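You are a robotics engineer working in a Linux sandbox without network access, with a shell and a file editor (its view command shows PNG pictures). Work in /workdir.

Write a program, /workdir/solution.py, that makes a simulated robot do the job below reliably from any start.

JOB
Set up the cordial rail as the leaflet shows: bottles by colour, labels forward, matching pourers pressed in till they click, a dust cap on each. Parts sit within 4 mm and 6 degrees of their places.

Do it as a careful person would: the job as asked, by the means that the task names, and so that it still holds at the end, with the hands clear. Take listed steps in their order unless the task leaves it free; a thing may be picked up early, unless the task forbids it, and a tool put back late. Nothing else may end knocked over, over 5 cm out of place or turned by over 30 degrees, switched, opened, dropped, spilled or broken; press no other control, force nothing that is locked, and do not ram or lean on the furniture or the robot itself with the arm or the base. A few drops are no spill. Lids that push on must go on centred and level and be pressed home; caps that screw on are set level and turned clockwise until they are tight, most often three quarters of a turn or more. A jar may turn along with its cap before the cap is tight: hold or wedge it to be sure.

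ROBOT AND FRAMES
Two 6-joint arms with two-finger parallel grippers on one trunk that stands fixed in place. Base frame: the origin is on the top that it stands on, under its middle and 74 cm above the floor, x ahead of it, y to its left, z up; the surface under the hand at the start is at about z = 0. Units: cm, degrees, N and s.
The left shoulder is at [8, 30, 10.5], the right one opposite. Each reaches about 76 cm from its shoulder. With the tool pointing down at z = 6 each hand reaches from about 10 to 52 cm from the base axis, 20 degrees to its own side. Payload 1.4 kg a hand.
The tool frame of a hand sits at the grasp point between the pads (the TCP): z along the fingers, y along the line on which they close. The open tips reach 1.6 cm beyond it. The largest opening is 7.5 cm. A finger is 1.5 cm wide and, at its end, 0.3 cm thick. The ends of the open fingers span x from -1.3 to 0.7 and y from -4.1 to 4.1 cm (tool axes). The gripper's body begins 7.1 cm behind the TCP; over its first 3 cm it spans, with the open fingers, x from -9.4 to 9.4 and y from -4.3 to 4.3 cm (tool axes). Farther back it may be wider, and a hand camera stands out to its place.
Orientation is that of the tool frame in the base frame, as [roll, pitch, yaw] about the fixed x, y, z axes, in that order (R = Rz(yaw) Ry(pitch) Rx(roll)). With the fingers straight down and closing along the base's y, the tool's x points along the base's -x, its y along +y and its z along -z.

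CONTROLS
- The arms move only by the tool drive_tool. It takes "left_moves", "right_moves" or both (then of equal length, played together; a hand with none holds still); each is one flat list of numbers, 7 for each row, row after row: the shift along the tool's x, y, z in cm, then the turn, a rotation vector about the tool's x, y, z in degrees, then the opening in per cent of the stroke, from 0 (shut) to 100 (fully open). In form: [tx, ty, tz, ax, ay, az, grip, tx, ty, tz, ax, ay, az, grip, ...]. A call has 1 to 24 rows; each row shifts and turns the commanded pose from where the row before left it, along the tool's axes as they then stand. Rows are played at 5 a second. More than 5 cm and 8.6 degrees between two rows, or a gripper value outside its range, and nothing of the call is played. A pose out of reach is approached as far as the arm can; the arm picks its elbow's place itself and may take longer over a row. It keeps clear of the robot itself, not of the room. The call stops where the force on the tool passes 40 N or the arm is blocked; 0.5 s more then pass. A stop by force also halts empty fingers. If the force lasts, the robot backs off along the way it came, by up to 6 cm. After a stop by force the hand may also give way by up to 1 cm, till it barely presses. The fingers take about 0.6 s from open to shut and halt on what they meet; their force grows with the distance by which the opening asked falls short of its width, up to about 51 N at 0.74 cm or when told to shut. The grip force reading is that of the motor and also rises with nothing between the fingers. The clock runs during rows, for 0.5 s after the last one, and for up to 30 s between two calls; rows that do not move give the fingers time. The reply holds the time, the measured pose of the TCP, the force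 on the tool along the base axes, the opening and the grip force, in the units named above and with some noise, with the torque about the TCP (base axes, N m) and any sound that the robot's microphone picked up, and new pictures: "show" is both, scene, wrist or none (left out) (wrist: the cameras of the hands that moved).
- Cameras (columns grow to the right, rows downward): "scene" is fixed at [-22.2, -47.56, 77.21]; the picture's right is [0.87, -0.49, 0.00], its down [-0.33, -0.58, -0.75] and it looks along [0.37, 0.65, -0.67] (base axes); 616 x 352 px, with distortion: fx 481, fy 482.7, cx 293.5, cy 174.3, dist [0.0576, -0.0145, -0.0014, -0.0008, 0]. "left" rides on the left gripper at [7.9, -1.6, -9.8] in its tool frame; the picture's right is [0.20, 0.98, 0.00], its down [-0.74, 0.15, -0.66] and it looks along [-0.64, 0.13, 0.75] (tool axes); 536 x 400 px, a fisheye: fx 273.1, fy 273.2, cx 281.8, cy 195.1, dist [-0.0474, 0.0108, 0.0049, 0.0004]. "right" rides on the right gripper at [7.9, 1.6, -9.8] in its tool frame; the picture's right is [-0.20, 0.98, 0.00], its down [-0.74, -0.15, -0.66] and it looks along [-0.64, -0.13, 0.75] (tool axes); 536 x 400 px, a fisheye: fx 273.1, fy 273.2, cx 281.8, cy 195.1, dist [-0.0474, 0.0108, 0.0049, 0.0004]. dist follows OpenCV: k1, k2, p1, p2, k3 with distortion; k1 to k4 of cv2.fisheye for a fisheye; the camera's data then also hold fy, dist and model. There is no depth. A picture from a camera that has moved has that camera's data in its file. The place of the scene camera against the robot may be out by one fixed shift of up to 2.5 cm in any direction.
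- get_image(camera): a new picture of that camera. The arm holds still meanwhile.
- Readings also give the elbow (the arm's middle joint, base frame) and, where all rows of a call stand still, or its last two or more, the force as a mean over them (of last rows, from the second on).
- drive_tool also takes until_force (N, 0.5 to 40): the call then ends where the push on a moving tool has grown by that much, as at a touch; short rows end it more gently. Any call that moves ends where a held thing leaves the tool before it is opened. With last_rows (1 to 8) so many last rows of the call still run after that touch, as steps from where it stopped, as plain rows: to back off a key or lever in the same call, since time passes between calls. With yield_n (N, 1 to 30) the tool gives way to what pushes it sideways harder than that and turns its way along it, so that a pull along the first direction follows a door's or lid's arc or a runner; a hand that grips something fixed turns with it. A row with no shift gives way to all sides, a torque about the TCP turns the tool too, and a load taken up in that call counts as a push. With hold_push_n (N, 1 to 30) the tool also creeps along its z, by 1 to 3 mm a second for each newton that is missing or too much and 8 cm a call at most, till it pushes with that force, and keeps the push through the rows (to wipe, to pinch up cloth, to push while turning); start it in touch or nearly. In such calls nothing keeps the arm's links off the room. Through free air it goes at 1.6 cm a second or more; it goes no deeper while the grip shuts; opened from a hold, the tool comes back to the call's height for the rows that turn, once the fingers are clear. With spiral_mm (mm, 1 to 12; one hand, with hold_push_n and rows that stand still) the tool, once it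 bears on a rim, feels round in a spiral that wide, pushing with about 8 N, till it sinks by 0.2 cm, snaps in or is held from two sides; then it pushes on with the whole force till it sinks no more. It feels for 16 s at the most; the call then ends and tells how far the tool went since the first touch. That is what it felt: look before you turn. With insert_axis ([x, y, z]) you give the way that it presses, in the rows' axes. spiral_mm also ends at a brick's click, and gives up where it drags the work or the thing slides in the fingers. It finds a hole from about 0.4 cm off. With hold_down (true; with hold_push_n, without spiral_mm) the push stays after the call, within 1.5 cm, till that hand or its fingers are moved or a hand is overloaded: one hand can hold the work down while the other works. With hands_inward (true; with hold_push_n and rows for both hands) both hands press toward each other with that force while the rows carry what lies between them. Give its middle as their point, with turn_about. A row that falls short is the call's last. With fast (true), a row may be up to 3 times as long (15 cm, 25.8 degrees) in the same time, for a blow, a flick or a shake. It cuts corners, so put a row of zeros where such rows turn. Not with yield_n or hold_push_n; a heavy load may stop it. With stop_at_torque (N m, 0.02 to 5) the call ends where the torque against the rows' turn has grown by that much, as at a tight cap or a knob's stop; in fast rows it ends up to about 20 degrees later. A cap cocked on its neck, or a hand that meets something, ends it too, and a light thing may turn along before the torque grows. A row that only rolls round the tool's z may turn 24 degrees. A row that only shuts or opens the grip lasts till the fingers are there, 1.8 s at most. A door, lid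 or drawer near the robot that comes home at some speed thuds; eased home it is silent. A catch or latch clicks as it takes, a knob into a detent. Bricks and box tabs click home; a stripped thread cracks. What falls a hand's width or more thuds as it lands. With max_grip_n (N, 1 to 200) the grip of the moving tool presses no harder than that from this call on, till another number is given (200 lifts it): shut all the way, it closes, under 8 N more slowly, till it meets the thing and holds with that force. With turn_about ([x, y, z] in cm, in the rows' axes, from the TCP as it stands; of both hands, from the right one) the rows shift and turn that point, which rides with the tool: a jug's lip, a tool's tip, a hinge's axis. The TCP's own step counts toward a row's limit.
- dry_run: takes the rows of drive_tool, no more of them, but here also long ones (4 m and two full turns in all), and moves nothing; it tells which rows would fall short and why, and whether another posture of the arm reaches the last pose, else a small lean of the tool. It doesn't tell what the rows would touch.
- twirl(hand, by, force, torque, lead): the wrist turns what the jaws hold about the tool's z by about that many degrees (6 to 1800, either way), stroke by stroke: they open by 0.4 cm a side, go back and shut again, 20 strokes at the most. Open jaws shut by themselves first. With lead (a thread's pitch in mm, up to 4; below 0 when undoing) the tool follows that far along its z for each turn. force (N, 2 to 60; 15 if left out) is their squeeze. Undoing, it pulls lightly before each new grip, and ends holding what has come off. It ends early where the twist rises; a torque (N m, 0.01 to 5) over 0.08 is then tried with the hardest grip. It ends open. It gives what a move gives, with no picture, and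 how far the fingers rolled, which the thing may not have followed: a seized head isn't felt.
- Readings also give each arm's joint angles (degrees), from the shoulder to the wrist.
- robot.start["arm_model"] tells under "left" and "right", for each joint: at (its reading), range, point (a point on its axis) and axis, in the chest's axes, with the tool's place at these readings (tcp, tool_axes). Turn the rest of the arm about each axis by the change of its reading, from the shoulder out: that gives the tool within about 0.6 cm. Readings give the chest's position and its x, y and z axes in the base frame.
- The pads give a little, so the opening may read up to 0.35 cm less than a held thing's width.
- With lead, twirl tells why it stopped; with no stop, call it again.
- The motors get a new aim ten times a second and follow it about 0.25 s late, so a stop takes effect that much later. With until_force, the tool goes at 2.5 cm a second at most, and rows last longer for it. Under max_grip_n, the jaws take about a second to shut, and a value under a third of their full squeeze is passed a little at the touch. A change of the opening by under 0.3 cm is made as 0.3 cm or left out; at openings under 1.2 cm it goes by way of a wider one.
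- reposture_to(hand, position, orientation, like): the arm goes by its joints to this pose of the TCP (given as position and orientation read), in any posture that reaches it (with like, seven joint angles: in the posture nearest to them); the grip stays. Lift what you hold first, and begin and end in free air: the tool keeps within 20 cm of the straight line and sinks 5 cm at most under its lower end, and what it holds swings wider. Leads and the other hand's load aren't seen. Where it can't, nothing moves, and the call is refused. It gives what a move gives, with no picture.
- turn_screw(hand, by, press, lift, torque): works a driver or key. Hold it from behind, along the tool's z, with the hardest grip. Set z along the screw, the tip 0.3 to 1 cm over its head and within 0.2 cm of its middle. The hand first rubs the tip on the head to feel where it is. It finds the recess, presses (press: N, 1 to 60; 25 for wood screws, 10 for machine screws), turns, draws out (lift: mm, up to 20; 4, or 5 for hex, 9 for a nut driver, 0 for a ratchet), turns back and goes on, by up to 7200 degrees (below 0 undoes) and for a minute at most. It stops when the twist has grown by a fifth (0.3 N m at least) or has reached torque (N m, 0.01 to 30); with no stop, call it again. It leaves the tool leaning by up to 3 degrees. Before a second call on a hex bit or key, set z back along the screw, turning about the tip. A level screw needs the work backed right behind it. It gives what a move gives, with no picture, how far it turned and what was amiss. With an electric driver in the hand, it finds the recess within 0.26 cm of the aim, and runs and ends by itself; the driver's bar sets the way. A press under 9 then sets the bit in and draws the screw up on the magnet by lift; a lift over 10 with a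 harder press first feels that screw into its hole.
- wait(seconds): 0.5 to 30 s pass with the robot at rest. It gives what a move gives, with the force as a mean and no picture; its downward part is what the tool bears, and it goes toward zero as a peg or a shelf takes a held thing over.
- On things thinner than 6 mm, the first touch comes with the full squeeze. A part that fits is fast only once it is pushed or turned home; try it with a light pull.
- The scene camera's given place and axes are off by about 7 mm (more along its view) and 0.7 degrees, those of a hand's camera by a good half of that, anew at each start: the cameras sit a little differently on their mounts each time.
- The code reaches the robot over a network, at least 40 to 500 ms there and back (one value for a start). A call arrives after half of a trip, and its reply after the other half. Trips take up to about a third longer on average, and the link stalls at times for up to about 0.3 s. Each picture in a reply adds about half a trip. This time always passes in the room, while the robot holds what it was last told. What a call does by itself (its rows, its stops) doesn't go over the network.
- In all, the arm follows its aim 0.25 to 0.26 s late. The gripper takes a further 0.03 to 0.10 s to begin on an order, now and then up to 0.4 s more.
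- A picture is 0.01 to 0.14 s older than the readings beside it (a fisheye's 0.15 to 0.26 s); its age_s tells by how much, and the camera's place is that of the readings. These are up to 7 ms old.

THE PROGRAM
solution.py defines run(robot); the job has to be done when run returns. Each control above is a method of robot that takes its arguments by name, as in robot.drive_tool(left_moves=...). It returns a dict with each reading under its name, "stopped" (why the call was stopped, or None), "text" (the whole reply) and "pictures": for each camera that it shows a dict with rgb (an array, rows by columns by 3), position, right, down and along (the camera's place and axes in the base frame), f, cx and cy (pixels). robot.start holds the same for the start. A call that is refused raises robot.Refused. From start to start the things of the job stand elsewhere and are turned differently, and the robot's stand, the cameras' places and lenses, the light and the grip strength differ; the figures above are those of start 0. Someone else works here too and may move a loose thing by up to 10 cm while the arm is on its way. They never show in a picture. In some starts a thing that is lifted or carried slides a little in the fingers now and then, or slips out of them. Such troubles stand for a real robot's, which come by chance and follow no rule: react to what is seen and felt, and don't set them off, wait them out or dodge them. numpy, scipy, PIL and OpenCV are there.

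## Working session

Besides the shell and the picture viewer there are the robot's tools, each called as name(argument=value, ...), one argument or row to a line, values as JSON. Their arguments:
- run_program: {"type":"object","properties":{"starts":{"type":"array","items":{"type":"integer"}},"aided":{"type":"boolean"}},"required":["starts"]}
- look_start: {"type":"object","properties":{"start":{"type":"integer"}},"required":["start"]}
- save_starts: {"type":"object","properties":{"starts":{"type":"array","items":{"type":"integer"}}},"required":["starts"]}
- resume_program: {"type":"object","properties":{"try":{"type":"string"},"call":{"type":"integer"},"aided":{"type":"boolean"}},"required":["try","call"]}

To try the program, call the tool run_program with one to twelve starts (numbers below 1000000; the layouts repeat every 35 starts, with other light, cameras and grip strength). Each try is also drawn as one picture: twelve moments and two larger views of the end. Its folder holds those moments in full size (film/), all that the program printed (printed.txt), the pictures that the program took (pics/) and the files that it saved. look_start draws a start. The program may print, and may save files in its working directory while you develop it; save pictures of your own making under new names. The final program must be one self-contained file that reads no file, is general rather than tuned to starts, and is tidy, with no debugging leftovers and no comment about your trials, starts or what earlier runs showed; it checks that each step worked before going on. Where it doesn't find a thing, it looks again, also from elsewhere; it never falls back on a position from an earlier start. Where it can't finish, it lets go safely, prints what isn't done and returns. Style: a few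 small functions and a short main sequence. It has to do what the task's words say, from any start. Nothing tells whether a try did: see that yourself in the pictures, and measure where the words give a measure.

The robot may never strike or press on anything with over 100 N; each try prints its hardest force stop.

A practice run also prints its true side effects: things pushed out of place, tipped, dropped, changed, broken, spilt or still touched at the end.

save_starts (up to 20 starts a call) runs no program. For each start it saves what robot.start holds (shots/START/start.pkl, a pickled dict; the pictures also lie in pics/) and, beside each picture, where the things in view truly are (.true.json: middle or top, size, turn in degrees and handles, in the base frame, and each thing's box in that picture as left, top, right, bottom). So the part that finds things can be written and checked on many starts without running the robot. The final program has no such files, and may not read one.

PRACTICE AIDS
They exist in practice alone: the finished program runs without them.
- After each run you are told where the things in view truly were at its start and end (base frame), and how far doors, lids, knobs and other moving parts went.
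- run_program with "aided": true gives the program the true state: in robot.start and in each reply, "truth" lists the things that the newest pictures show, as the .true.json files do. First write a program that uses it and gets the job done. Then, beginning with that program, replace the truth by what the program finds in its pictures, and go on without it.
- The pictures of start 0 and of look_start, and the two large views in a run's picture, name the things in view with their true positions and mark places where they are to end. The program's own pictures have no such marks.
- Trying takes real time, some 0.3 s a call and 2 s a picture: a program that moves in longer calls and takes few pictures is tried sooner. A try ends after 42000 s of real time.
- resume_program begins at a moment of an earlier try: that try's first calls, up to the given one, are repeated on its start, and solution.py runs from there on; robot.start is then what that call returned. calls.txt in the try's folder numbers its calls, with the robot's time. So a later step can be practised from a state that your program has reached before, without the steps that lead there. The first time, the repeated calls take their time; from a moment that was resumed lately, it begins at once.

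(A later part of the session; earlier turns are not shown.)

```bash
cd /workdir && cat p/a_geom.py p/b_arm.py p/c_view.py
```

```text
"""Sets up the cordial rail: bottles by colour, labels forward, pourers pressed in, a dust cap on each.

Units are cm, degrees and N. Poses are 4 x 4 matrices; most functions also take stacks of them.
"""
from contextlib import suppress
from copy import copy
from dataclasses import dataclass, field, replace
from functools import lru_cache, partial
from itertools import combinations, permutations, product

import cv2
import numpy as np
from numpy.linalg import inv, norm
from scipy import sparse
from scipy.optimize import least_squares
from scipy.sparse.csgraph import dijkstra
from scipy.spatial.distance import cdist
from scipy.spatial.transform import Rotation

X, Y, Z = 0, 1, 2
UP = np.array([0.0, 0.0, 1.0])


class Setback(Exception):
    """A step did not work out; it may be tried again."""


# ---------------------------------------------------------------- geometry

def shift(x=0.0, y=0.0, z=0.0):
    offset = np.stack(np.broadcast_arrays(x, y, z), -1)
    pose = np.tile(np.eye(4), offset.shape[:-1] + (1, 1))
    pose[..., :3, 3] = offset
    return pose


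def turn(axis, angle):
    pose = np.tile(np.eye(4), np.shape(angle) + (1, 1))
    j, k = (axis + 1) % 3, (axis + 2) % 3
    pose[..., j, j] = pose[..., k, k] = np.cos(np.radians(angle))
    pose[..., k, j] = np.sin(np.radians(angle))
    pose[..., j, k] = -pose[..., k, j]
    return pose


def nudge(step):
    """The pose that a shift and a rotation vector lead to."""
    pose = shift(*np.moveaxis(step[..., :3], -1, 0))
    pose[..., :3, :3] = Rotation.from_rotvec(step[..., 3:], degrees=True).as_matrix()
    return pose


def twist(pose):
    """Shift and rotation vector of a pose: the inverse of nudge."""
    return np.concatenate([pose[..., :3, 3], Rotation.from_matrix(pose[..., :3, :3]).as_rotvec(degrees=True)], -1)


def apply(pose, points):
    return np.atleast_2d(points) @ np.swapaxes(pose[..., :3, :3], -1, -2) + pose[..., None, :3, 3]


def unit(vectors):
    return vectors / (norm(vectors, axis=-1, keepdims=True) + 1e-12)


def angle_of(y, x):
    return np.degrees(np.arctan2(y, x))


def wrap(angle):
    return (angle + 180) % 360 - 180


def level(pose):
    return shift(*pose[:3, 3]) @ turn(Z, angle_of(pose[Y, X], pose[X, X]))


def grid(*axes):
    """All combinations of the given values, one flat array for each axis."""
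    return [values.ravel() for values in np.meshgrid(*axes, indexing="ij")]


@dataclass
class Solid:
    """A box about its pose whose sides are grown by a radius: with no width and depth, a cylinder."""
    pose: np.ndarray
    half: tuple
    radius: float = 0.0

    def distance(self, points):
        out = np.abs((points - self.pose[:3, 3]) @ self.pose[:3, :3]) - self.half
        side = np.hypot(np.maximum(out[..., 0], 0), np.maximum(out[..., 1], 0)) - self.radius
        return np.where((side > 0) & (out[..., 2] > 0), np.hypot(side, out[..., 2]), np.maximum(side, out[..., 2]))

    def hides(self, points, eye):
        """Whether it stands between points and an eye."""
        start, way = (points - self.pose[:3, 3]) @ self.pose[:3, :3], (eye - points) @ self.pose[:3, :3] + 1e-9
        half = (self.half + np.array([1, 1, 0]) * self.radius) * np.sign(way)
        enter, leave = ((-half - start) / way).max(-1).clip(0.01), ((half - start) / way).min(-1).clip(None, 1)
        nearest = np.clip(-(start * way)[..., :2].sum(-1) / (way * way)[..., :2].sum(-1), enter, leave)
        return (enter < leave) & (norm((start + nearest[..., None] * way)[..., :2], axis=-1) < self.radius + norm(self.half[:2]))


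def pointing(origin, direction):
    x, y, z = np.moveaxis(direction, -1, 0)
    return shift(*np.moveaxis(origin, -1, 0)) @ turn(Z, angle_of(y, x)) @ turn(Y, angle_of(np.hypot(x, y), z))


def rod(start, end, radius):
    span = np.subtract(end, start)
    return Solid(pointing(start + span / 2, span), (0, 0, norm(span) / 2), radius)


# ---------------------------------------------------------------- kinematics

BASES = {"left": np.array([6.0, 30.0, 10.5]), "right": np.array([6.0, -30.0, 10.5])}
SHOULDER, UPPER, FORE, WRIST, HAND, CRANK, BEND = 2.0, 26.4, 25.22, 7.4, 16.6, 4.4, 13.76
LOWEST = np.array([-144.0, -86.0, 22.0, -86.0, -80.0, -117.0])
HIGHEST = np.array([144.0, 116.0, 172.0, 86.0, 80.0, 117.0])
JOINT_AXES = (Z, Y, Y, Y, X, Z)
LINK_WEIGHTS = ((1, (0, 0, UPPER / 2), 12.8), (2, (0, 0, FORE / 2), 8.8), (3, (0, 0, WRIST), 4.9), (5, (0.3, 0, 7), 8.8))


def links(base, joints):
    """The frames of the six joints and, last, that of the tool."""
    q = np.moveaxis(joints, -1, 0)
    steps = (shift(*base), shift(SHOULDER), shift(z=UPPER), shift(z=FORE), shift(z=WRIST), np.eye(4))
    frames = [np.eye(4)]
    for step, axis, angle in zip(steps, JOINT_AXES, (q[0], q[1], q[2] - BEND, q[3] + BEND, q[4], q[5])):
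        frames.append(frames[-1] @ step @ turn(axis, angle))
    return frames[1:] + [frames[-1] @ shift(CRANK, 0, HAND)]


def joints_for(base, tool):
    """Joint angles that put the tool at a pose; NaN where it is too far."""
    x, y, z = np.moveaxis(apply(tool, (-CRANK, 0, -HAND))[..., 0, :] - base, -1, 0)
    swing = angle_of(y, x)
    hand = turn(Z, -swing) @ tool
    dip = (np.arctan2(hand[..., 0, 2], hand[..., 2, 2]) + 1) % (2 * np.pi) - 1
    out, up = np.hypot(x, y) - SHOULDER - WRIST * np.sin(dip), z - WRIST * np.cos(dip)
    cosine = (out ** 2 + up ** 2 - UPPER ** 2 - FORE ** 2) / (2 * UPPER * FORE)
    elbow = np.arccos(np.where(np.abs(cosine) < 1, cosine, np.nan))
    lean = np.arctan2(out, up) - np.arctan2(FORE * np.sin(elbow), UPPER + FORE * cosine)
    return np.stack([swing, np.degrees(lean), np.degrees(elbow) + BEND, np.degrees(dip - lean - elbow) - BEND,
                     -np.degrees(np.arcsin(np.clip(hand[..., 1, 2], -1, 1))),
                     angle_of(hand[..., 1, 0], hand[..., 1, 1])], -1)


def torques(frames, point, force):
    """Joint torques (N m) from a force at a point."""
    return np.stack([(np.cross(point - frame[..., :3, 3], force) * frame[..., :3, axis]).sum(-1)
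                     for frame, axis in zip(frames, JOINT_AXES)], -1) / 100


def sag(joints, load=0.0):
    """How far the links hang beyond their motors, through play and flex, with a weight in the hand."""
    frames = links(np.zeros(3), joints)
    torque = sum(torques(frames, apply(frames[link], middle)[..., 0, :], -weight * UP) * (np.arange(6) <= link)
                 for link, middle, weight in LINK_WEIGHTS + ((6, (0, 0, 0), load),))
    play = np.tanh(torque / (1, 0.5, 0.5, 0.1, 0.1, 0.1)) * (0, 0.21, 0.2, 0.27, 0.19, 0.19)
    return play + torque * (0, 0.04, 0.04, 0.17, 0.17, 0.17)


def body_balls(name, gap):
    """Balls (x, y, z, radius) that fill the upper arm, the forearm, the wrist and the hand, by their frame's index."""
    fingers = [(x, side * (gap / 2 + radius), z, radius) for side in (-1, 1)
               for z, back, front, radius, count in ((1.45, -0.7, 0.45, 0.15, 2), (0.7, -1.25, 0.55, 0.2, 3),
                                                     (-0.2, -1.9, 0.6, 0.28, 3), (-1.4, -2.9, 0.7, 0.45, 3),
                                                     (-2.8, -4.1, 0.75, 0.8, 3), (-4.5, -6.1, 0.9, 1.3, 3),
                                                     (-6.3, -9.0, 1.1, 1.5, 4))
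               for x in np.linspace(back + radius, front - radius, count)]
    plate = [(x, y, -8.7, 2.2) for x in (-7.9, -4.2, -0.5) for y in (-2.9, 0, 2.9)]
    side = np.sign(MOUNTS[name][Y, 3])
    camera = [(8.7, 1.75 * side, -10.7, 2.4), (5, side, -11.2, 1.9), (1.5, 0, -11.2, 1.9)]
    return {1: np.array([(0, 0, z, 4.2) for z in np.linspace(19, UPPER, 3)]),
            2: np.array([(-4.5 * (1 - z / FORE), 0, z, 4.3) for z in np.linspace(2, FORE, 6)]),
            3: np.array([(-6.6, 0, WRIST, 4.3), (-5, 0, 4, 3.5)]),
            6: np.array(fingers + plate + camera + [(-CRANK, 0, z, 3.8) for z in (-12, -15.5, -19)])}


# ---------------------------------------------------------------- cameras

MOUNTS = {"left": shift(7.87, -1.45, -9.75) @ turn(Z, 78.35) @ turn(X, -41.07),
          "right": shift(7.99, 1.62, -9.74) @ turn(Z, 101.75) @ turn(X, -41.07)}


def project(lens, points):
    """Pixels of points that are given in the frame of a hand's fisheye camera."""
    off_axis = np.hypot(points[..., 0], points[..., 1]) + 1e-9
    angle = np.arctan2(off_axis, points[..., 2])
    scale = angle * np.polyval([*lens["dist"][::-1], 1], angle ** 2) / off_axis
    return points[..., :2] * scale[..., None] * (lens["f"], lens["fy"]) + (lens["cx"], lens["cy"])


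def sight_lines(lens, pixels):
    """Unit vectors through pixels, in the camera's frame."""
    flat = (np.asarray(pixels, float) - (lens["cx"], lens["cy"])) / (lens["f"], lens["fy"])
    bent = angle = norm(flat, axis=-1, keepdims=True) + 1e-9
    for _ in range(6):
        angle = bent / np.polyval([*lens["dist"][::-1], 1], angle ** 2)
    return np.concatenate([flat / bent * np.sin(angle), np.cos(angle)], -1)


# ---------------------------------------------------------------- driving an arm

FRICTION = np.array([0.45, 0.85, 1.05, 1.0, 0.75, 0.7])
STIFFNESS = np.radians([80, 80, 80, 10, 10, 10])
LEVERS = np.array([0.7, 0.7, 0.6, 0.42, 0.3, 0.15])
STROKE = 7.5
RANDOM = np.random.default_rng(0)


def refined(path, step):
    """A path of postures with more of them in between, about so many cm apart."""
    return np.vstack([np.linspace(a, b, int(norm((b - a) * LEVERS) / step) + 2) for a, b in zip(path, path[1:])])


def paced(path, pace):
    """One posture for each row along a path, easing in and out."""
    path = refined(path, 1.0)
    tools = links(np.zeros(3), path)[-1]
    covered = np.r_[0, np.cumsum(norm(twist(inv(tools[:-1]) @ tools[1:]) * (1, 1, 1, 0.5, 0.5, 0.5), axis=1) + 1e-6)]
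    rows = np.arange(1, covered[-1] / pace + 5)
    marks = np.cumsum(np.minimum(rows, rows[::-1]).clip(0, 4))
    return np.transpose([np.interp(marks / marks[-1] * covered[-1], covered, angles) for angles in path.T])


def spring(motors, load):
    """How far the soft motors have to be aimed beyond their place to bear a load, or to press with a negative one."""
    frames = links(np.zeros(3), motors)
    return torques(frames, frames[-1][..., :3, 3], load * UP) / STIFFNESS


class Arm:
    """One arm. Its motors are what the robot reads; its joints are where the links really stand."""

    def __init__(self, robot, name, bench):
        self.robot, self.name, self.bench, self.lens = robot, name, bench, robot.start["pictures"][name]
        self.heading, self.friction, self.opening, self.load = np.zeros(6), FRICTION, STROKE, 0.0
        self.held = self.held_by = self.in_hand = self.tip_pixels = self.table_colour = None
        self.mishaps = []
        self.set_errors(np.zeros(15))
        self.read(robot.start)
        self.first_bent, self.first_position = self.bent, robot.start[name + "_position"]
        self.aim, self.command = self.motors, self.reading

    def set_errors(self, errors):
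        """Takes on six joint offsets, the shift and turn of the camera on its mount, and the shift of the base."""
        self.errors, self.offsets = errors, errors[:6]
        self.mount, self.base = MOUNTS[self.name] @ nudge(errors[6:12]), BASES[self.name] + errors[12:]

    def read(self, reply):
        roll, pitch, yaw = reply[self.name + "_orientation"]
        self.reading = shift(*reply[self.name + "_position"]) @ turn(Z, yaw) @ turn(Y, pitch) @ turn(X, roll)
        self.motors, self.gap = joints_for(BASES[self.name], self.reading), reply[self.name + "_finger_gap"]
        self.posture = reply[self.name + "_joint angles"]
        if self.held:
            self.held.clicked |= any(sound in str(reply.get("heard")) for sound in ("click", "snap"))
            self.held.pose = self.tool @ self.in_hand

    @property
    def other(self):
        return self.bench.arms[self is self.bench.arms[0]]

    @property
    def bent(self):
        return self.motors + sag(self.motors, self.load) - self.heading * (0.16, 0, 0, 0, 0, 0)

    @property
    def joints(self):
        return self.bent + self.offsets

    @property
    def tool(self):
        return links(self.base, self.joints)[-1]

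    def leeway(self, joints):
        """How far postures are from the end of a joint's range, or from bringing the wrist over the base."""
        wrist = UPPER * np.sin(np.radians(joints[..., 1])) + FORE * np.sin(np.radians(joints[..., 1:3].sum(-1) - BEND))
        wrist = SHOULDER + wrist + WRIST * np.sin(np.radians(joints[..., 1:4].sum(-1)))
        ranges = np.minimum(joints - self.offsets - LOWEST, HIGHEST - joints + self.offsets).min(-1)
        return np.nan_to_num(np.minimum(ranges, 3 * (wrist - 4)), nan=-99)

    def solve(self, tools):
        joints = joints_for(self.base, tools)
        if np.min(self.leeway(joints)) < -2:
            raise Setback("a pose is out of reach")
        return joints

    def play(self, aims, **options):
        """Sends motor angles as steps of the tool."""
        rows, self.bench.busy = [], self
        for tool in links(BASES[self.name], np.array(aims))[-1]:
            whole = twist(inv(self.command) @ tool)
            for left in range(int(max(norm(whole[:3]) / 4.8, norm(whole[3:]) / 8.4)) + 1, 0, -1):
                step = np.round(twist(inv(self.command) @ tool) / left, 2)
                self.command = self.command @ nudge(step)
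                rows += [*step.tolist(), round(100 * self.opening / STROKE, 1)]
        for first in range(0, len(rows), 7 * 24):
            try:
                reply = self.robot.drive_tool(**{self.name + "_moves": rows[first:first + 7 * 24]}, **options)
            except self.robot.Refused as refusal:
                raise Setback(str(refusal)) from refusal
            self.read(reply)
            if reply["stopped"] or "out of reach" in reply["text"]:
                self.aim, self.command = self.motors, self.reading
                raise Setback(reply["stopped"] or f"the {self.name} arm fell short")
        self.aim = aims[-1]

    def follow(self, path, pace=3.5):
        """Moves through postures, leading each motor by its friction, which it learns on the way."""
        goals = paced(np.vstack([self.joints, path]), pace) - self.offsets
        reached, run, aims = self.motors, np.zeros(6), []
        for goal in goals - sag(goals, self.load):
            moving = np.abs(goal - reached) > np.where(np.sign(goal - reached) == self.heading, 0, 0.2)
            heading = np.where(moving, np.sign(goal - reached), self.heading)
            run = run * (heading == self.heading) + moving * np.abs(goal - reached)
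            reached, self.heading = np.where(moving, goal, reached), heading
            aims.append(reached + heading * self.friction + spring(reached, self.load))
        self.play(aims + aims[-1:])
        felt = np.clip(self.lead * self.heading, 0.4 * FRICTION, 1.6 * FRICTION)
        self.friction = np.where(run > 1.5, 0.65 * self.friction + 0.35 * felt, self.friction)

    @property
    def lead(self):
        return self.aim - self.motors - spring(self.motors, self.load)

    def line_to(self, tool, step):
        whole = twist(inv(self.tool) @ tool)
        count = int(norm(whole * (1, 1, 1, 0.1, 0.1, 0.1)) / step) + 1
        return self.tool @ nudge(np.outer(np.arange(1, count + 1) / count, whole))

    def slide(self, tool):
        self.follow(self.solve(self.line_to(tool, 0.5)), pace=1.0)

    def correct(self, tool):
        """One step toward a pose nearby; no motor leads by much more than its friction, so a touch stays light."""
        step = self.solve(tool) - self.joints
        moving = np.abs(step) * LEVERS > np.where(np.sign(step) == self.heading, 0.01, 0.06)
        lead = np.clip(self.lead * np.sign(step), 0.75 * self.friction, 2 * self.friction) * np.sign(step)
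        self.heading = np.where(moving, np.sign(step), self.heading)
        self.play(self.aim + np.outer((0.6, 1, 1), moving * (step + lead - self.lead)))

    def creep(self, tool, step, tolerance):
        """Goes to a pose nearby in small steps, correcting each by the readings."""
        for pose in self.line_to(tool, step)[:-1]:
            self.correct(pose)
        for _ in range(7):
            if norm(np.r_[(self.tool - tool)[:3, 3] * (1, 1, 0.5), 0.08 * twist(inv(tool) @ self.tool)[3:]]) > tolerance:
                self.correct(tool)

    def bear(self, load, joints):
        """Eases over to aiming at a posture with a load in the hand, or pressing down there with a negative one."""
        rows, self.load = int(abs(load - self.load) / 1.5) + 3, load
        aim = joints - self.offsets - sag(self.motors, load) + self.heading * self.friction + spring(self.motors, load)
        self.play(np.linspace(self.aim, aim, rows)[1:])

    def relax(self):
        """Eases off until the motors neither push nor pull."""
        for _ in range(1 + (self.load < 0)):
            rest = self.motors + sag(self.motors, self.load) - sag(self.motors)
            rows, self.load = int(abs(self.load) / 2.5) + 3, 0.0
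            self.play(np.linspace(self.aim, rest, rows)[1:])

    def grip(self, opening, force=200):
        self.opening = min(opening, STROKE)
        self.play([self.aim] * 4, max_grip_n=force)

    def take_command(self):
        """Makes sure of the commanded pose, which rows only move by steps that the robot may cut short."""
        command = links(BASES[self.name], self.aim)[-1]
        angles = Rotation.from_matrix(command[:3, :3]).as_euler("xyz", degrees=True)
        with suppress(self.robot.Refused):
            self.read(self.robot.reposture_to(hand=self.name, position=command[:3, 3].tolist(),
                                              orientation=angles.tolist(), like=self.posture))
            self.command = command


# ---------------------------------------------------------------- pictures and self-calibration

FINGERTIPS = np.array([(0.48, -3.96, 1.6), (0.48, 3.96, 1.6)])
FINGER = np.array([(0.4, 0, 1.6), (0.4, 0.25, 1.6), (-0.55, 0, 1.6), (-2.9, 0, -1.5), (-9, 0.3, -6.6),
                   (0.9, 0.3, -7), (0.8, 2.5, -4.7), (0.9, 2.6, -7)])
SPREADS = np.array([0.35, 0.35, 0.35, 3, 2, 2] + [0.4] * 3 + [0.3] * 3 + [3] * 3)
PLAY = np.array([0.18, 0.15, 0.08, 0.12, 0.18, 0.2])


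def sample(image, pixels):
    """Values of an image at pixels; zero outside it."""
    flat = np.nan_to_num(pixels, nan=-9).reshape(-1, 2).astype(np.float32)
    rows = np.pad(flat, ((0, 256 - len(flat) % 256), (0, 0))).reshape(-1, 256, 2)
    values = cv2.remap(image, rows, None, cv2.INTER_LINEAR).reshape(-1, *image.shape[2:])
    return values[:len(flat)].reshape(pixels.shape[:-1] + image.shape[2:]).astype(np.float32)


def hand_pixels(lens, hand, gap):
    """Marks the pixels that a hand covers, given its pose in the camera's frame."""
    mask = np.zeros(lens["rgb"].shape[:2], np.uint8)
    parts = [(FINGER + (0, gap / 2, 0)) * (1, side, 1) for side in (-1, 1)]
    for corners in parts + [np.array(list(product((-9.4, 0.5), (-5, 5), (-6.3, -14))))]:
        points = np.vstack([np.linspace(a, b, 5) for a, b in combinations(corners, 2)])
        cv2.fillConvexPoly(mask, cv2.convexHull(project(lens, apply(hand, points)).round().astype(np.int32)), 1)
    return cv2.dilate(mask, np.ones((7, 7), np.uint8))


def open_pixels(arm, gap):
    """Marks the pixels of a hand's camera that neither the hand nor the rim of the lens covers."""
    own = hand_pixels(arm.lens, inv(arm.mount), gap)
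    return cv2.circle(0 * own, (round(arm.lens["cx"]), round(arm.lens["cy"])), round(1.02 * arm.lens["f"]), 1, -1) & ~own


class View:
    """A picture of a hand's camera and the posture that it was taken in."""

    def __init__(self, arm, rgb):
        self.arm, self.rgb, self.bent, self.gap = arm, rgb, arm.bent, arm.gap
        self.features, self.exact = None, False
        self.place(np.zeros(6))

    def place(self, play):
        self.play = play
        self.tool = links(self.arm.base, self.bent + self.arm.offsets + play)[-1]
        self.pose = self.tool @ self.arm.mount
        self.eye = self.pose[:3, 3]
        self.open = open_pixels(self.arm, self.gap)

    def pixels(self, points):
        return project(self.arm.lens, (points - self.eye) @ self.pose[:3, :3])

    def sees(self, points, solids=(), pixels=None):
        seen = sample(self.open, self.pixels(points) if pixels is None else pixels) > 0
        for solid in solids:
            seen &= ~solid.hides(points, self.eye)
        return seen


def find_fingertips(views):
    """The pixels of the two open fingertips: the ends of what stays dark in all pictures of one hand."""
    warmth = np.sort([view.rgb @ np.float32([1.2, 0, -0.5]) for view in views], 0)[-5:].mean(0)
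    fine = cv2.resize(warmth[110:260, 150:410].clip(0, 255).astype(np.uint8), None, fx=4, fy=4, interpolation=cv2.INTER_CUBIC)
    tips = []
    for left in (0, 520):
        half = fine[:, left:left + 520]
        _, dark = cv2.threshold(half, 0, 1, cv2.THRESH_BINARY_INV | cv2.THRESH_OTSU)
        _, labels, stats, _ = cv2.connectedComponentsWithStats(dark)
        rows, columns = np.nonzero(labels == 1 + stats[1:, cv2.CC_STAT_AREA].argmax())
        end = rows < rows.min() + 6
        tips.append((150 + (left + columns[end].mean() - 1.5) / 4, 110 + (rows[end].mean() - 5) / 4))
    return np.array(tips)


def features(view):
    if view.features is None:
        sift = cv2.SIFT_create(contrastThreshold=0.02, enable_precise_upscale=True)
        spots, marks = sift.detectAndCompute(cv2.cvtColor(view.rgb, cv2.COLOR_RGB2GRAY), cv2.erode(view.open, np.ones((9, 9))))
        marks = np.zeros((0, 128), np.float32) if marks is None else unit(np.sqrt(marks))
        view.features = sight_lines(view.arm.lens, np.reshape([spot.pt for spot in spots], (-1, 2))), marks
    return view.features


def matches(views):
    """Rows of two pictures' numbers and the sight lines on which they see the same spot."""
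    rows = []
    for i, j in combinations(range(len(views)), 2):
        (lines_i, marks_i), (lines_j, marks_j) = features(views[i]), features(views[j])
        if min(len(marks_i), len(marks_j)) < 10:
            continue
        unlike = 1 - marks_i @ marks_j.T
        partner, nearest = unlike.argmin(1), np.partition(unlike, 1, 1)
        sure = (nearest[:, 0] < 0.5 * nearest[:, 1]) & (unlike.argmin(0)[partner] == np.arange(len(partner)))
        pairs = np.c_[lines_i, lines_j[partner]][sure & (norm(lines_i - lines_j[partner], axis=1) > 0.01)]
        if len(pairs) >= 10:
            rows.append(np.c_[np.tile((i, j), (len(pairs), 1)), pairs][::len(pairs) // 60 + 1])
    return np.vstack(rows)


def slopes(function, values):
    """The value of a function and its derivatives by the last axis of its argument."""
    value = function(values)
    return value, np.stack([(function(values + step) - value) / 1e-4 for step in np.eye(values.shape[-1]) * 1e-4], -1)


def camera_poses(views, errors):
    """Where the cameras stood, given joint offsets, mount errors and a base shift for each picture."""
    bases = np.array([BASES[view.arm.name] for view in views]) + errors[:, 12:]
    tools = links(bases.T, np.array([view.bent for view in views]) + errors[:, :6])[-1]
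    return tools @ np.array([MOUNTS[view.arm.name] for view in views]) @ nudge(errors[:, 6:12])


def sight_misses(views, pairs, errors):
    """By how many pixels matching sight lines miss each other; errors are given for each picture as first and as second."""
    first, second = (camera_poses(views, part)[pairs[:, k].astype(int)] for k, part in enumerate(np.hsplit(errors, 2)))
    a, b = np.einsum("nij,nj->ni", first[:, :3, :3], pairs[:, 2:5]), np.einsum("nij,nj->ni", second[:, :3, :3], pairs[:, 5:])
    apart = first[:, :3, 3] - second[:, :3, 3]
    across_a, across_b = np.cross(apart, a), np.cross(apart, b)
    return views[0].arm.lens["f"] * (across_a * b).sum(1) / np.sqrt((across_a ** 2 + across_b ** 2).sum(1) + 1e-3)


def doubts(arm, errors):
    """How badly errors suit their usual sizes, the fingertips' pixels and the first readings, which are right."""
    tips = project(arm.lens, apply(inv(MOUNTS[arm.name] @ nudge(errors[6:12])), FINGERTIPS)) - arm.tip_pixels
    first = links(BASES[arm.name] + errors[12:], arm.first_bent + errors[:6])[-1][:3, 3] - arm.first_position
    return np.r_[errors / SPREADS, tips.ravel() / 0.8, first / 0.25]


def calibrate(arms, views, pairs=None):
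    """Fits the errors of the arms, and the play of their joints in each picture, so that matching sight lines meet."""
    pairs, owners = matches(views) if pairs is None else pairs, np.array([arms.index(view.arm) for view in views])
    count = len(arms) * len(SPREADS)
    spread = sparse.hstack([sparse.kron(np.eye(len(arms))[owners], np.eye(len(SPREADS))),
                            sparse.kron(np.eye(len(views)), np.eye(len(SPREADS), 6))]).tocsr()
    columns = (pairs[:, :2, None].astype(int) * len(SPREADS) + np.arange(len(SPREADS))).ravel()
    rows = np.repeat(np.arange(len(pairs)), 2 * len(SPREADS))
    values, play = np.r_[np.ravel([arm.errors for arm in arms]), np.zeros(6 * len(views))], np.tile(PLAY, len(views))
    for tolerance in (30, 15, 8, 5, 3, 2, 1.5, 1, 1, 1):
        miss, slope = slopes(lambda errors: sight_misses(views, pairs, errors), np.tile((spread @ values).reshape(len(views), -1), 2))
        slope = sparse.csr_matrix((slope.ravel(), (rows, columns)), (len(pairs), spread.shape[0])) @ spread
        doubt, steep = zip(*(slopes(partial(doubts, arm), arm.errors) for arm in arms), (values[count:] / play, np.diag(1 / play)))
        steep, weighed = sparse.block_diag(steep), slope.T.multiply((tolerance / (tolerance ** 2 + miss ** 2)) ** 2)
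        values -= np.linalg.solve((weighed @ slope + steep.T @ steep).toarray(), weighed @ miss + steep.T @ np.concatenate(doubt))
        for arm, errors in zip(arms, np.split(values[:count], len(arms))):
            arm.set_errors(errors.copy())
    for view, play in zip(views, values[count:].reshape(-1, 6)):
        view.place(play)
    return miss
```

```bash
cd /workdir && cat p/d_see.py p/e_find.py
```

```text
# ---------------------------------------------------------------- shapes, colours and outlines

COLOURS = ("red", "yellow", "green", "purple")
HUES = (6, -84, -154, 68)
PAINT, DARK, WOOD, METAL, LIGHT, CORDIAL = 0, 4, 5, 6, 7, 8
CONTRASTS = np.array([255] * 7 + [60] + [22] * 4)

# Along a thing's z, from its lower end: cylinders (start, end, radius) that fill it, and profiles (z, radius) of one tint.
BULK = {"bottle": ((0, 10.8, 2.6), (10.8, 12.6, 2.1), (12.6, 16.5, 1.4)),
        "pourer": ((0, 2, 0.88), (2, 3, 1.45), (3, 7.6, 0.5)),
        "cap": ((0, 5.2, 0.9),)}
LOOKS = {"bottle": ((PAINT, ((13.85, 1.36), (15.35, 1.36))), (CORDIAL, ((0.8, 0), (0.8, 2.22), (10.3, 2.22), (10.8, 2.05), (10.8, 0)))),
         "pourer": ((PAINT, ((2, 0), (2, 1.45), (3, 1.45), (3, 0))), (DARK, ((0, 0), (0, 0.72), (0.4, 0.83), (2.3, 0.83)))),
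         "cap": ((DARK, ((0, 0), (0, 0.9), (4.9, 0.9), (5.2, 0.6), (5.2, 0))),)}
LABEL_RADIUS, LABEL_HALF, LABEL_HEIGHTS = 2.63, 69.5, np.linspace(4, 7.8, 12)
BOXES = {"rail": [(shift(z=1.75), (3.2, 15.95, 1.75)), (shift(z=0.25), (3.2, 18.2, 0.25)), (shift(48), (10, 150, 150))],
         "holder": [(shift(5.25, 0, 1.5), (5.75, 6, 1.5)), (shift(z=0.4), (11, 6, 0.4))],
         "leaflet": [(turn(Y, 31) @ shift(2, 0, 15.5), (2.3, 22, 16)), (shift(15, 0, 8), (6, 22, 8))]}
POCKETS, POCKET_HALF, POCKET_FLOOR, RAIL_HEIGHT = (12.75, 4.25, -4.25, -12.75), 2.9, 0.5, 3.5
TAGS = shift(-3.25, np.array(POCKETS), 1.9) @ turn(Y, -90)
HOLES, BLOCK_HEIGHT, PLATE_HEIGHT = tuple(product((2.5, 8.0), (-3, 3))), 3.0, 0.8


@dataclass(eq=False)
class Thing:
    kind: str
    pose: np.ndarray
    colour: int = DARK
    tags: tuple = ()        # the colours of a rail's pockets
    since: int = 0          # the first picture that shows it where it is now
    moves: int = 0
    tries: int = 0
    unsure: bool = False
    place: "Place" = None   # the seat that it was put in
    clicked: bool = False
    done: bool = False

    @property
    def name(self):
        return self.kind if self.colour == DARK else f"{COLOURS[self.colour]} {self.kind}"

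    @property
    def length(self):
        return BULK[self.kind][-1][1] if self.kind in BULK else 6.0

    @property
    def middle(self):
        return apply(self.pose, self.length / 2 * UP)[0]

    @property
    def base(self):
        """The bottle that it sits on, or else itself."""
        return self.place.seat.base if self.place and self.kind != "bottle" else self

    @property
    def upright(self):
        return self.pose[Z, Z] > 0.9

    def balls(self):
        return np.array([(0, 0, z, radius) for low, high, radius in BULK[self.kind]
                         for z in np.linspace(max(low, 0.7 * radius), max(high - 0.7 * radius, low), int((high - low) / radius) + 1)])

    def solids(self):
        if self.kind in BOXES:
            return [Solid(self.pose @ pose, half) for pose, half in BOXES[self.kind]]
        return [Solid(self.pose @ shift(z=(low + high) / 2), (0, 0, (high - low) / 2), radius)
                for low, high, radius in BULK[self.kind]]


def ramp(values, zero, one):
    return np.clip((values - zero) / (one - zero), 0, 1)


def ring(radius, z=0.0, angles=np.arange(7.5, 360, 15)):
    return np.stack(np.broadcast_arrays(radius * np.cos(np.radians(angles)), radius * np.sin(np.radians(angles)), z), -1)


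def table_colour(views):
    """The colour of the bare table in front of the robot, as one camera sees it."""
    points = np.stack(grid(np.arange(5.0, 35), np.arange(-25.0, 25), [0.0]), -1)
    seen = np.vstack([sample(view.rgb, view.pixels(points))[sample(view.open, view.pixels(points)) > 0] for view in views]) + 8
    unclipped = seen[seen.max(1) <= max(255, np.percentile(seen.max(1), 50))]
    return np.float32(np.median(unclipped / unclipped[:, 1:2], 0) * np.median(seen[:, 1]))


@lru_cache(maxsize=48)
def tints(view):
    """For each pixel, from 0 to 255: how much it is like each paint, dark, wood, metal, light and each cordial."""
    light = np.log((cv2.GaussianBlur(np.float32(view.rgb), (0, 0), 0.6) + 8) / view.arm.table_colour)
    warm, blue = light[..., 0] - light[..., 1], light[..., 2] - light[..., 1]
    strength, hue, brightest = np.hypot(warm, blue), angle_of(blue, warm), light.max(-1)
    dark, pale = ramp(brightest, -0.6, -0.95), ramp(strength, 0.42, 0.3)
    maps = [ramp(strength, 0.22, 0.42) * ramp(np.abs(wrap(hue - own)), 26, 16) for own in HUES]
    maps += [dark * pale, ramp(-blue, 0.02, 0.08) * pale * (1 - dark), ramp(blue, 0.05, 0.11) * pale * (1 - dark), view.rgb[..., 2] / 255]
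    maps += [ramp(strength * np.cos(np.radians(hue - own)) - 0.25 * brightest, -0.5, 1.6) for own in HUES]
    return np.dstack([np.uint8(255 * one) for one in maps])


def evidence(views, points, solids=()):
    """The tints at points in space, from 0 to 1, as a mean over the pictures; near and steep views count most."""
    total, weights = 0.0, 1e-7
    for view in views:
        pixels, sight = view.pixels(points), view.eye - points
        weight = view.sees(points, solids, pixels) * (np.abs(unit(sight)[..., Z]) + 0.3) ** 2 / (sight ** 2).sum(-1)
        total, weights = total + sample(tints(view), pixels) * np.float32(weight[..., None]), weights + weight
    return total / weights[..., None] / 255


def lathe_outline(profile, eye):
    """Points round what an eye sees of a turned surface, and directions that keep it on the left."""
    facing, angles, profile = angle_of(eye[Y], eye[X]), np.arange(-172.5, 180, 15), np.array(profile, float)
    rises, flares = np.diff(profile, axis=0).T
    grazing = (profile[:-1, 1] + flares * (eye[Z] - profile[:-1, 0]) / (rises + 1e-9)) / norm(eye[:2])
    halves = np.r_[0, np.degrees(np.arccos(grazing.clip(-1, 1))), 0]
    points, ways = [], []
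    for (z, radius), below, above in zip(profile, halves, halves[1:]):
        rim = angles[((np.abs(angles) < below) != (np.abs(angles) < above)) & (radius > 0)] + facing
        points.append(ring(radius, z, rim))
        ways.append(ring(np.sign(above - below), 0, rim + 90))
    for (low, high, half), side in product(zip(profile, profile[1:], halves[1:]), (-1, 1)):
        start, end = (ring(radius, z, facing + side * half) for z, radius in (low, high))
        count = min(14, round(norm(end - start) / 0.3)) * (0 < half < 180)
        points.append(np.linspace(start, end, 2 * count + 1)[1::2])
        ways.append(np.tile(side * unit(end - start), (count, 1)))
    return np.vstack(points), np.vstack(ways)


def frame_outline(pose, half_x, half_y):
    """Points round a rectangle, and directions that keep it on the left."""
    sides = turn(Z, np.arange(0, 360, 90))
    points = np.vstack(apply(sides, [(1, y, 0) for y in np.linspace(-0.7, 0.7, 5)])) * (half_x, half_y, 0)
    return apply(pose, points), np.repeat((pose @ sides)[:, :3, Y], 5, 0)


def rail_outline(rail):
    parts = [(*frame_outline(pose, 0.8, 2), colour) for pose, colour in zip(TAGS, rail.tags)]
    for y, (half, side) in product(POCKETS, ((POCKET_HALF, -1), (POCKET_HALF + 0.3, 1))):
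        points, ways = frame_outline(shift(0, y, RAIL_HEIGHT), half, half)
        parts.append((points, side * ways, LIGHT))
    return parts


def outline(thing, eye):
    """Points on the edges of a thing in its own frame, the edges' directions and the tint on their left."""
    eye = apply(inv(thing.pose), eye)[0]
    parts = [(*lathe_outline(profile, eye), tint if tint == DARK else tint + thing.colour) for tint, profile in LOOKS.get(thing.kind, ())]
    if thing.kind == "rail":
        parts = rail_outline(thing)
    elif thing.kind == "holder":
        parts = [(ring(0.97, BLOCK_HEIGHT) + (x, y, 0), np.cross(ring(1), UP), LIGHT) for x, y in HOLES]
    elif thing.kind == "bottle":
        parts += [(ring(LABEL_RADIUS, LABEL_HEIGHTS, side * LABEL_HALF), np.tile(side * UP, (len(LABEL_HEIGHTS), 1)), LIGHT)
                  for side in (-1, 1) if abs(wrap(angle_of(eye[Y], eye[X]) - side * LABEL_HALF)) < 50]
    points, ways, tint = zip(*parts)
    points, ways, tint = np.vstack(points), np.vstack(ways), np.repeat(tint, [len(part) for part in points])
    under_collar = (thing.kind == "pourer") & rod(2.15 * UP, 2.85 * UP, 1.35).hides(points, eye)
    under_label = (tint >= CORDIAL) & (np.abs(angle_of(points[:, Y], points[:, X])) < LABEL_HALF + 38) & (np.abs(points[:, Z] - 5.7) < 3.8)
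    shown = ~under_collar & ~under_label
    return points[shown], ways[shown], tint[shown]


def find_label(bottle, views, solids):
    """The angle from a bottle's x to the middle of its label: the side where a coloured stripe tops pale paper."""
    angles, votes = np.arange(0, 360, 3), 0
    points = apply(bottle.pose, ring(LABEL_RADIUS, np.r_[9.2, 8.9, 8.6, 5.9:7.8:0.3][:, None], angles))
    for view in views:
        sight, pixels = view.eye - points[0], view.pixels(points)
        square = ramp((unit(sight @ bottle.pose[:3, :3]) * ring(1, 0, angles)).sum(-1), 0.2, 0.6)
        square *= ramp((unit(sight @ bottle.pose[:3, :2]) * ring(1, 0, angles)[:, :2]).sum(-1), 0.4, 0.7)
        coloured, pale = sample(tints(view), pixels)[..., CORDIAL + bottle.colour], np.log(sample(view.rgb, pixels).min(-1) + 8)
        striped = np.minimum(ramp(coloured[:3].max(0) - np.percentile(coloured[3:], 25, 0), 15, 55),
                             ramp(np.percentile(pale[3:], 70, 0) - pale[:3].min(0), 0.1, 0.55)) - 0.5
        votes = votes + striped * square * view.sees(points[[0, 5]], solids).all(0) / (sight ** 2).sum(-1)
    off = np.abs(wrap(angles[:, None] - angles))
    scores = (ramp(off, LABEL_HALF + 4, LABEL_HALF - 4) - off / 3000) @ votes
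    return angles[(scores - off[0] * np.abs(votes).max() / 200).argmax()]


def edges(thing, view, solids, reach):
    """Seeks a thing's edges within a reach in cm: its points, their normals, the pixels found and how many were in sight."""
    points, ways, tint = outline(thing, view.eye)
    places = apply(thing.pose, points)
    pixels = view.pixels(places)
    along = unit(view.pixels(apply(thing.pose, points + 0.01 * ways)) - pixels)
    normals = along @ [[0, 1], [-1, 0]]
    span = np.ceil(np.clip(reach * view.arm.lens["f"] / norm(places.mean(0) - view.eye), 2, 25))
    steps = np.arange(-span - 2, span + 2.1, 0.5)
    lines = pixels[:, None] + steps[:, None] * normals[:, None] + np.multiply.outer((-1, 0, 1), along[:, None])
    visible = view.sees(places, solids, pixels) & (sample(view.open, pixels + 2 * normals) > 0)
    own = sample(tints(view), lines).mean(0)[np.arange(len(points)), :, tint] / CONTRASTS[tint, None]
    rgb, steps, drop = sample(view.rgb, lines).mean(0), steps[4:-4], (own[:, :-8] - own[:, 8:]).clip(0, 1)
    change = norm(rgb[:, 3:-5] - rgb[:, 5:-3], axis=-1)
    score = (change == cv2.dilate(change, np.ones((1, 3)))) * drop * change / (change + 8)
    best = (score * (1 - 0.5 * np.abs(steps) / span)).argmax(1)
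    peak = change ** 4 * (np.abs(np.arange(len(steps)) - best[:, None]) <= 2) + 1e-9
    offset = peak @ steps / peak.sum(1)
    found = visible & (score[np.arange(len(best)), best] > 0.22) & (np.abs(steps[best]) < span)
    return points[found], normals[found], (pixels + offset[:, None] * normals)[found], visible.sum()


def fit(thing, views, spread, solids=(), frame=None, reaches=(0.8, 0.4, 0.2, 0.12)):
    """Moves a thing onto its edges in the pictures, the last of which counts as exact; tells what share of them each bears out.

    The spread is how far it may well shift and turn along the axes of a frame, by default the world's at its middle.
    """
    start = thing.pose
    frame = shift(*thing.middle) if frame is None else frame
    values = np.zeros(6 + 2 * len(views))
    slack = np.array([[0.2 if view.exact or view is views[-1] else 0.5 + 35 / norm(view.eye - frame[:3, 3])] for view in views])

    def misses(values):
        thing.pose = frame @ nudge(values[:6] * spread) @ inv(frame) @ start
        return [((view.pixels(apply(thing.pose, points)) + slip - pixels) * normals).sum(1)
                for view, slip, (points, normals, pixels, _) in zip(views, values[6:].reshape(-1, 2) * slack, found)]

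    def residuals(values):
        miss = np.concatenate(misses(values)) / (0.4 + 4 * reach)
        return np.r_[1.5 * miss / (1 + miss ** 2) ** 0.35, values]

    for reach in reaches:
        found = [edges(thing, view, solids, reach) for view in views]
        values = least_squares(residuals, values, max_nfev=8, ftol=1e-3).x
        hits = [np.exp(-miss ** 2 / 2).sum() for miss in misses(values)]
    return np.add(hits, 2) / [visible + 4 for *_, visible in found]


def locate(thing, views, spread, solids, frame=None):
    """As fit, but a bottle's label is sought all round it."""
    if thing.kind == "bottle":
        rough = replace(thing)
        fit(rough, views, spread, solids, frame, (0.8, 0.4))
        thing.pose = thing.pose @ turn(Z, find_label(rough, views, solids))
    return fit(thing, views, spread, solids, frame)


def aligned(view, thing, solids):
    """A copy of a picture, shifted so that it shows a thing exactly where that is taken to be."""
    seen, view = replace(thing), copy(view)
    fit(seen, [view], (0.3, 0.3, 0.05, 0.01, 0.01, 0.01), solids, pointing(thing.middle, view.eye - thing.middle))
    view.pose = thing.pose @ inv(seen.pose) @ view.pose
    view.eye, view.exact = view.pose[:3, 3], True
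    return view


# ---------------------------------------------------------------- finding things

CELL, TABLE_HALF = 0.4, (42, 59)
FLAT, LYING = np.array([1.5, 1.5, 0.15, 0.01, 0.01, 5]), np.array([1.5, 1.5, 0.2, 4, 4, 15])


class Plan:
    """What the pictures show on level planes over a part of the table."""

    def __init__(self, views, middle=(32.0, 0.0), reach=(60, 88)):
        self.views, self.layers = views, {}
        self.cells = np.stack(np.meshgrid(*(np.arange(m - r, m + r, CELL) for m, r in zip(middle, reach)), [0.0], indexing="ij"), -1)[:, :, 0]

    def layer(self, z):
        if z not in self.layers:
            self.layers[z] = evidence(self.views, self.cells + z * UP).astype(np.float32)
        return self.layers[z]

    def match(self, pattern, yaw):
        """How well a pattern suits each cell; it lists weights, tints and sets of points at one height."""
        score = 0
        for weight, tint, points in pattern:
            cells = np.round(apply(turn(Z, yaw), points)[:, :2] / CELL).astype(int)
            size = np.abs(cells).max()
            kernel = np.zeros((2 * size + 1,) * 2, np.float32)
            np.add.at(kernel, tuple(cells.T + size), weight / len(cells))
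            score = score + cv2.filter2D(self.layer(points[0][Z])[..., tint], -1, kernel)
        return score

    def places(self, pattern, count, yaws=(0,)):
        """The poses on the table that suit a pattern best."""
        scores = np.array([self.match(pattern, yaw) for yaw in yaws])
        best = scores.max(0)
        peaks = np.argwhere((best == cv2.dilate(best, np.ones((7, 7)))) & (best > 0.08))
        peaks = sorted(map(tuple, peaks), key=lambda cell: -best[cell])[:count]
        return [shift(*self.cells[cell]) @ turn(Z, yaws[scores[(slice(None), *cell)].argmax()]) for cell in peaks]


def patch(xs, ys, z):
    return np.stack(grid(xs, ys, [z]), -1)


def nearest_views(views, point, solids=(), count=5):
    """The pictures that show a point from nearest, the nearest last."""
    showing = [view for view in views if view.sees(point, solids)]
    return sorted(showing, key=lambda view: -norm(view.eye - point))[-count:]


def best_fitting(kind, poses, views, spread):
    rated = []
    for thing in (Thing(kind, pose) for pose in poses):
        if near := nearest_views(views, thing.pose[:3, 3], count=7):
            rated.append((fit(thing, near, spread, frame=thing.pose).mean(), thing))
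    if not rated:
        raise Setback(f"the {kind} was not found")
    return max(rated, key=lambda pair: pair[0])[1]


def find_rail(plan):
    """The rail, with its x pointing away from the robot."""
    along = np.arange(-15.5, 16, 0.5)
    pattern = [(1, METAL, patch(np.arange(-2.5, 3, 0.5), along, 3.5)), (-0.7, METAL, patch((-5, -4.2, 4.2, 5), along, 3.5)),
               (-0.3, METAL, patch(np.arange(-3, 3.1, 0.5), (-20, -19, 19, 20), 3.5))]
    pose = plan.places(pattern, 1, np.arange(-90, 90, 2))[0]
    rail = best_fitting("rail", pose @ shift(y=np.arange(-3, 3.1, 1)), plan.views, FLAT)
    shown = evidence(plan.views, apply(rail.pose @ TAGS, patch((-0.5, 0, 0.5), (-1, 0, 1), 0))).mean(1)
    rail.tags = max(permutations(range(len(COLOURS))), key=lambda order: shown[range(len(TAGS)), order].sum())
    return rail


def find_holder(plan):
    """The holder, with its x pointing from the plate to the block."""
    holes, around = (np.vstack([ring(radius, 3.0) + (x, y, 0) for x, y in HOLES]) for radius in (0.5, 2.2))
    pattern = [(-1.5, LIGHT, holes), (1.5, LIGHT, around), (0.3, WOOD, around),
               (0.3, WOOD, patch(np.arange(-10.0, -2), np.arange(-5.0, 6), 0.9)), (-0.6, WOOD, patch(np.arange(-11.0, 12), (-8, 8), 0.9))]
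    return best_fitting("holder", plan.places(pattern, 1, np.arange(0, 360, 4)), plan.views, FLAT)


def spots(views, pairs):
    """The points in space where matching sight lines meet."""
    first, second = (np.array([view.pose for view in views])[pairs[:, k].astype(int)] for k in (0, 1))
    a, b = np.einsum("nij,nj->ni", first[:, :3, :3], pairs[:, 2:5]), np.einsum("nij,nj->ni", second[:, :3, :3], pairs[:, 5:])
    apart, normal = second[:, :3, 3] - first[:, :3, 3], np.cross(a, b)
    depth = (np.cross(apart, b) * normal).sum(1) / ((normal ** 2).sum(1) + 1e-9)
    sure = (depth > 5) & (norm(normal, axis=1) > 0.15) & (np.abs((apart * unit(normal)).sum(1)) < 0.2)
    return (first[:, :3, 3] + depth[:, None] * a)[sure]


def find_leaflet(rail, points):
    """The middle of the leaflet's front edge: its print lies on a plane that leans back, somewhere behind the rail."""
    points = points[(points[:, Z] > 1) & (points[:, Z] < 27) & (norm(apply(inv(rail.pose), points)[:, :2] - (22, 0), axis=1) < 40)]
    back, yaw = grid(np.arange(6, 30, 0.4), np.arange(-24, 25))
    poses = rail.pose @ shift(back) @ turn(Z, yaw)
    local = apply(inv(poses), points[::len(points) // 600 + 1])
    on_face = np.abs(local[..., X] - 0.6 * local[..., Z]) < 0.7
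    best = on_face.sum(1).argmax()
    return Thing("leaflet", poses[best] @ shift(y=np.percentile(local[best, on_face[best], Y], (1, 99)).mean()))


def robot_solids():
    mast = [rod((0, 0, 0), (0, 0, 5), 4.8), rod((0, 0, 0), (0, 0, 13), 3.8), rod((0.5, 0, 11), (-15.8, 0, 56), 3)]
    return mast + [solid for x, y, _ in BASES.values()
                   for solid in (Solid(shift(x, y, 0.3), (3.8, 10.2, 0.6)), rod((x, y, 0), (x, y, 14), 4.5))]


def likeness(thing, views, solids):
    """How well the pictures show a thing's tints just inside its outline and not just outside: 1 at best."""
    scores = []
    for view in views:
        points, ways, tint = outline(thing, view.eye)
        places = apply(thing.pose, points)
        outward = unit(np.cross(ways @ thing.pose[:3, :3].T, view.eye - places))
        inside, outside = (sample(tints(view), view.pixels(places + step * outward))[np.arange(len(tint)), tint % CORDIAL] / 255 for step in (-0.35, 0.4))
        scores.append((inside * (1 - outside))[view.sees(places, solids) & (tint != LIGHT)])
    scores = np.concatenate(scores)
    return scores.sum() / (len(scores) + 15)


def guesses(plan, kind, colour):
    """Poses in which a thing of this kind may be resting."""
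    def blob(z, inner, outer, weight=1.0):
        return [(weight, colour, ring(inner, z)), (-weight, colour, ring(outer, z))]

    def rod_at(z, xs, half, tint):
        return [(1, tint, patch(xs, (-half / 2, 0, half / 2), z)), (-1, tint, patch(xs, (-half - 0.8, half + 0.8), z))]

    if kind == "bottle":
        return plan.places(blob(3.5, 1, 4) + blob(9.5, 1, 4) + blob(14.4, 0.6, 3), 4)
    if kind == "pourer":
        lying = blob(1.5, 0.4, 2.4, 2) + rod_at(1.5, (-2, -1.6, -1.2), 0.8, DARK)
        return ([pose @ shift(z=1.0) for pose in plan.places(blob(3.5, 0.9, 2.4), 2)]
                + [pose @ turn(Z, yaw) @ shift(-2.5, 0, 1.45) @ turn(Y, 90)
                   for pose in plan.places(lying, 3, np.arange(0, 360, 10)) for yaw in (-25, 0, 25)])
    lying = rod_at(0.9, np.arange(-2.0, 2.1, 0.4), 0.9, DARK) + [(-0.4, DARK, patch((-3.6, 3.6), (0,), 0.9))]
    return (plan.places(blob(1.5, 0.3, 1.8) + blob(3.0, 0.3, 1.8) + blob(4.7, 0.3, 1.8), 12)
            + [pose @ shift(-2.6, 0, 0.9) @ turn(Y, 90) for pose in plan.places(lying, 8, np.arange(0, 180, 10))])


def rested(thing, fixtures):
    """The thing, raised onto the holder if it is over it."""
    x, y, _ = apply(inv(fixtures["holder"].pose), thing.middle)[0]
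    if abs(x) < 11 and abs(y) < 6 and not (thing.kind == "pourer" and thing.upright):
        thing.pose = shift(z=BLOCK_HEIGHT if x > -0.5 else PLATE_HEIGHT) @ thing.pose
    return thing


def on_table(rail, point, margin=0.0):
    return (np.abs(apply(inv(rail.pose), point)[0, :2]) + margin < TABLE_HALF).all()


def overlaps(thing, solids):
    axis = apply(thing.pose, np.outer(np.linspace(0.3, 0.8, 4) * thing.length, UP))
    return any(solid.distance(axis).min() < (0.4 if thing.kind == "cap" else 0) for solid in solids)


def find_things(plan, kind, colour, count, fixtures, solids):
    """Up to so many things of a kind and colour that stand clear of the known solids, the surest first."""
    rated = []
    for pose in guesses(plan, kind, colour):
        thing = rested(Thing(kind, pose, colour), fixtures)
        views = nearest_views(plan.views, thing.middle, solids, 6)
        if views and on_table(fixtures["rail"], thing.middle):
            locate(thing, views, FLAT if thing.upright else LYING, solids)
            rated.append((likeness(thing, views, solids), thing))
    found = []
    for score, thing in sorted(rated, key=lambda pair: -pair[0]):
        if score > 0.2 and not overlaps(thing, solids + [solid for other in found for solid in other.solids()]):
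            found.append(thing)
    return found[:count]


def find_open_end(cap, views, solids):
    """Turns a lying cap end for end if its chamfered top suits the pictures better that way."""
    both = [replace(cap, pose=cap.pose @ flip) for flip in (np.eye(4), shift(z=cap.length) @ turn(X, 180))]
    shares = [fit(one, views, LYING, solids).mean() for one in both]
    note("ends", cap, views[-1], shares)
    cap.pose = both[np.argmax(shares)].pose


def gone(thing, view, solids):
    """Whether a picture has a clear sight of where a thing's colour should be, and does not show it there."""
    heights = [z for z, _ in LOOKS[thing.kind][0][1]]
    points = apply(thing.pose, np.mean(heights) * UP) + np.array(list(product((-0.9, 0, 0.9), repeat=3)))
    return (norm(thing.middle - view.eye) < 40 and view.sees(points + 0.1 * UP, solids).all()
            and sample(tints(view), view.pixels(points))[:, thing.colour].max() < 50)
```

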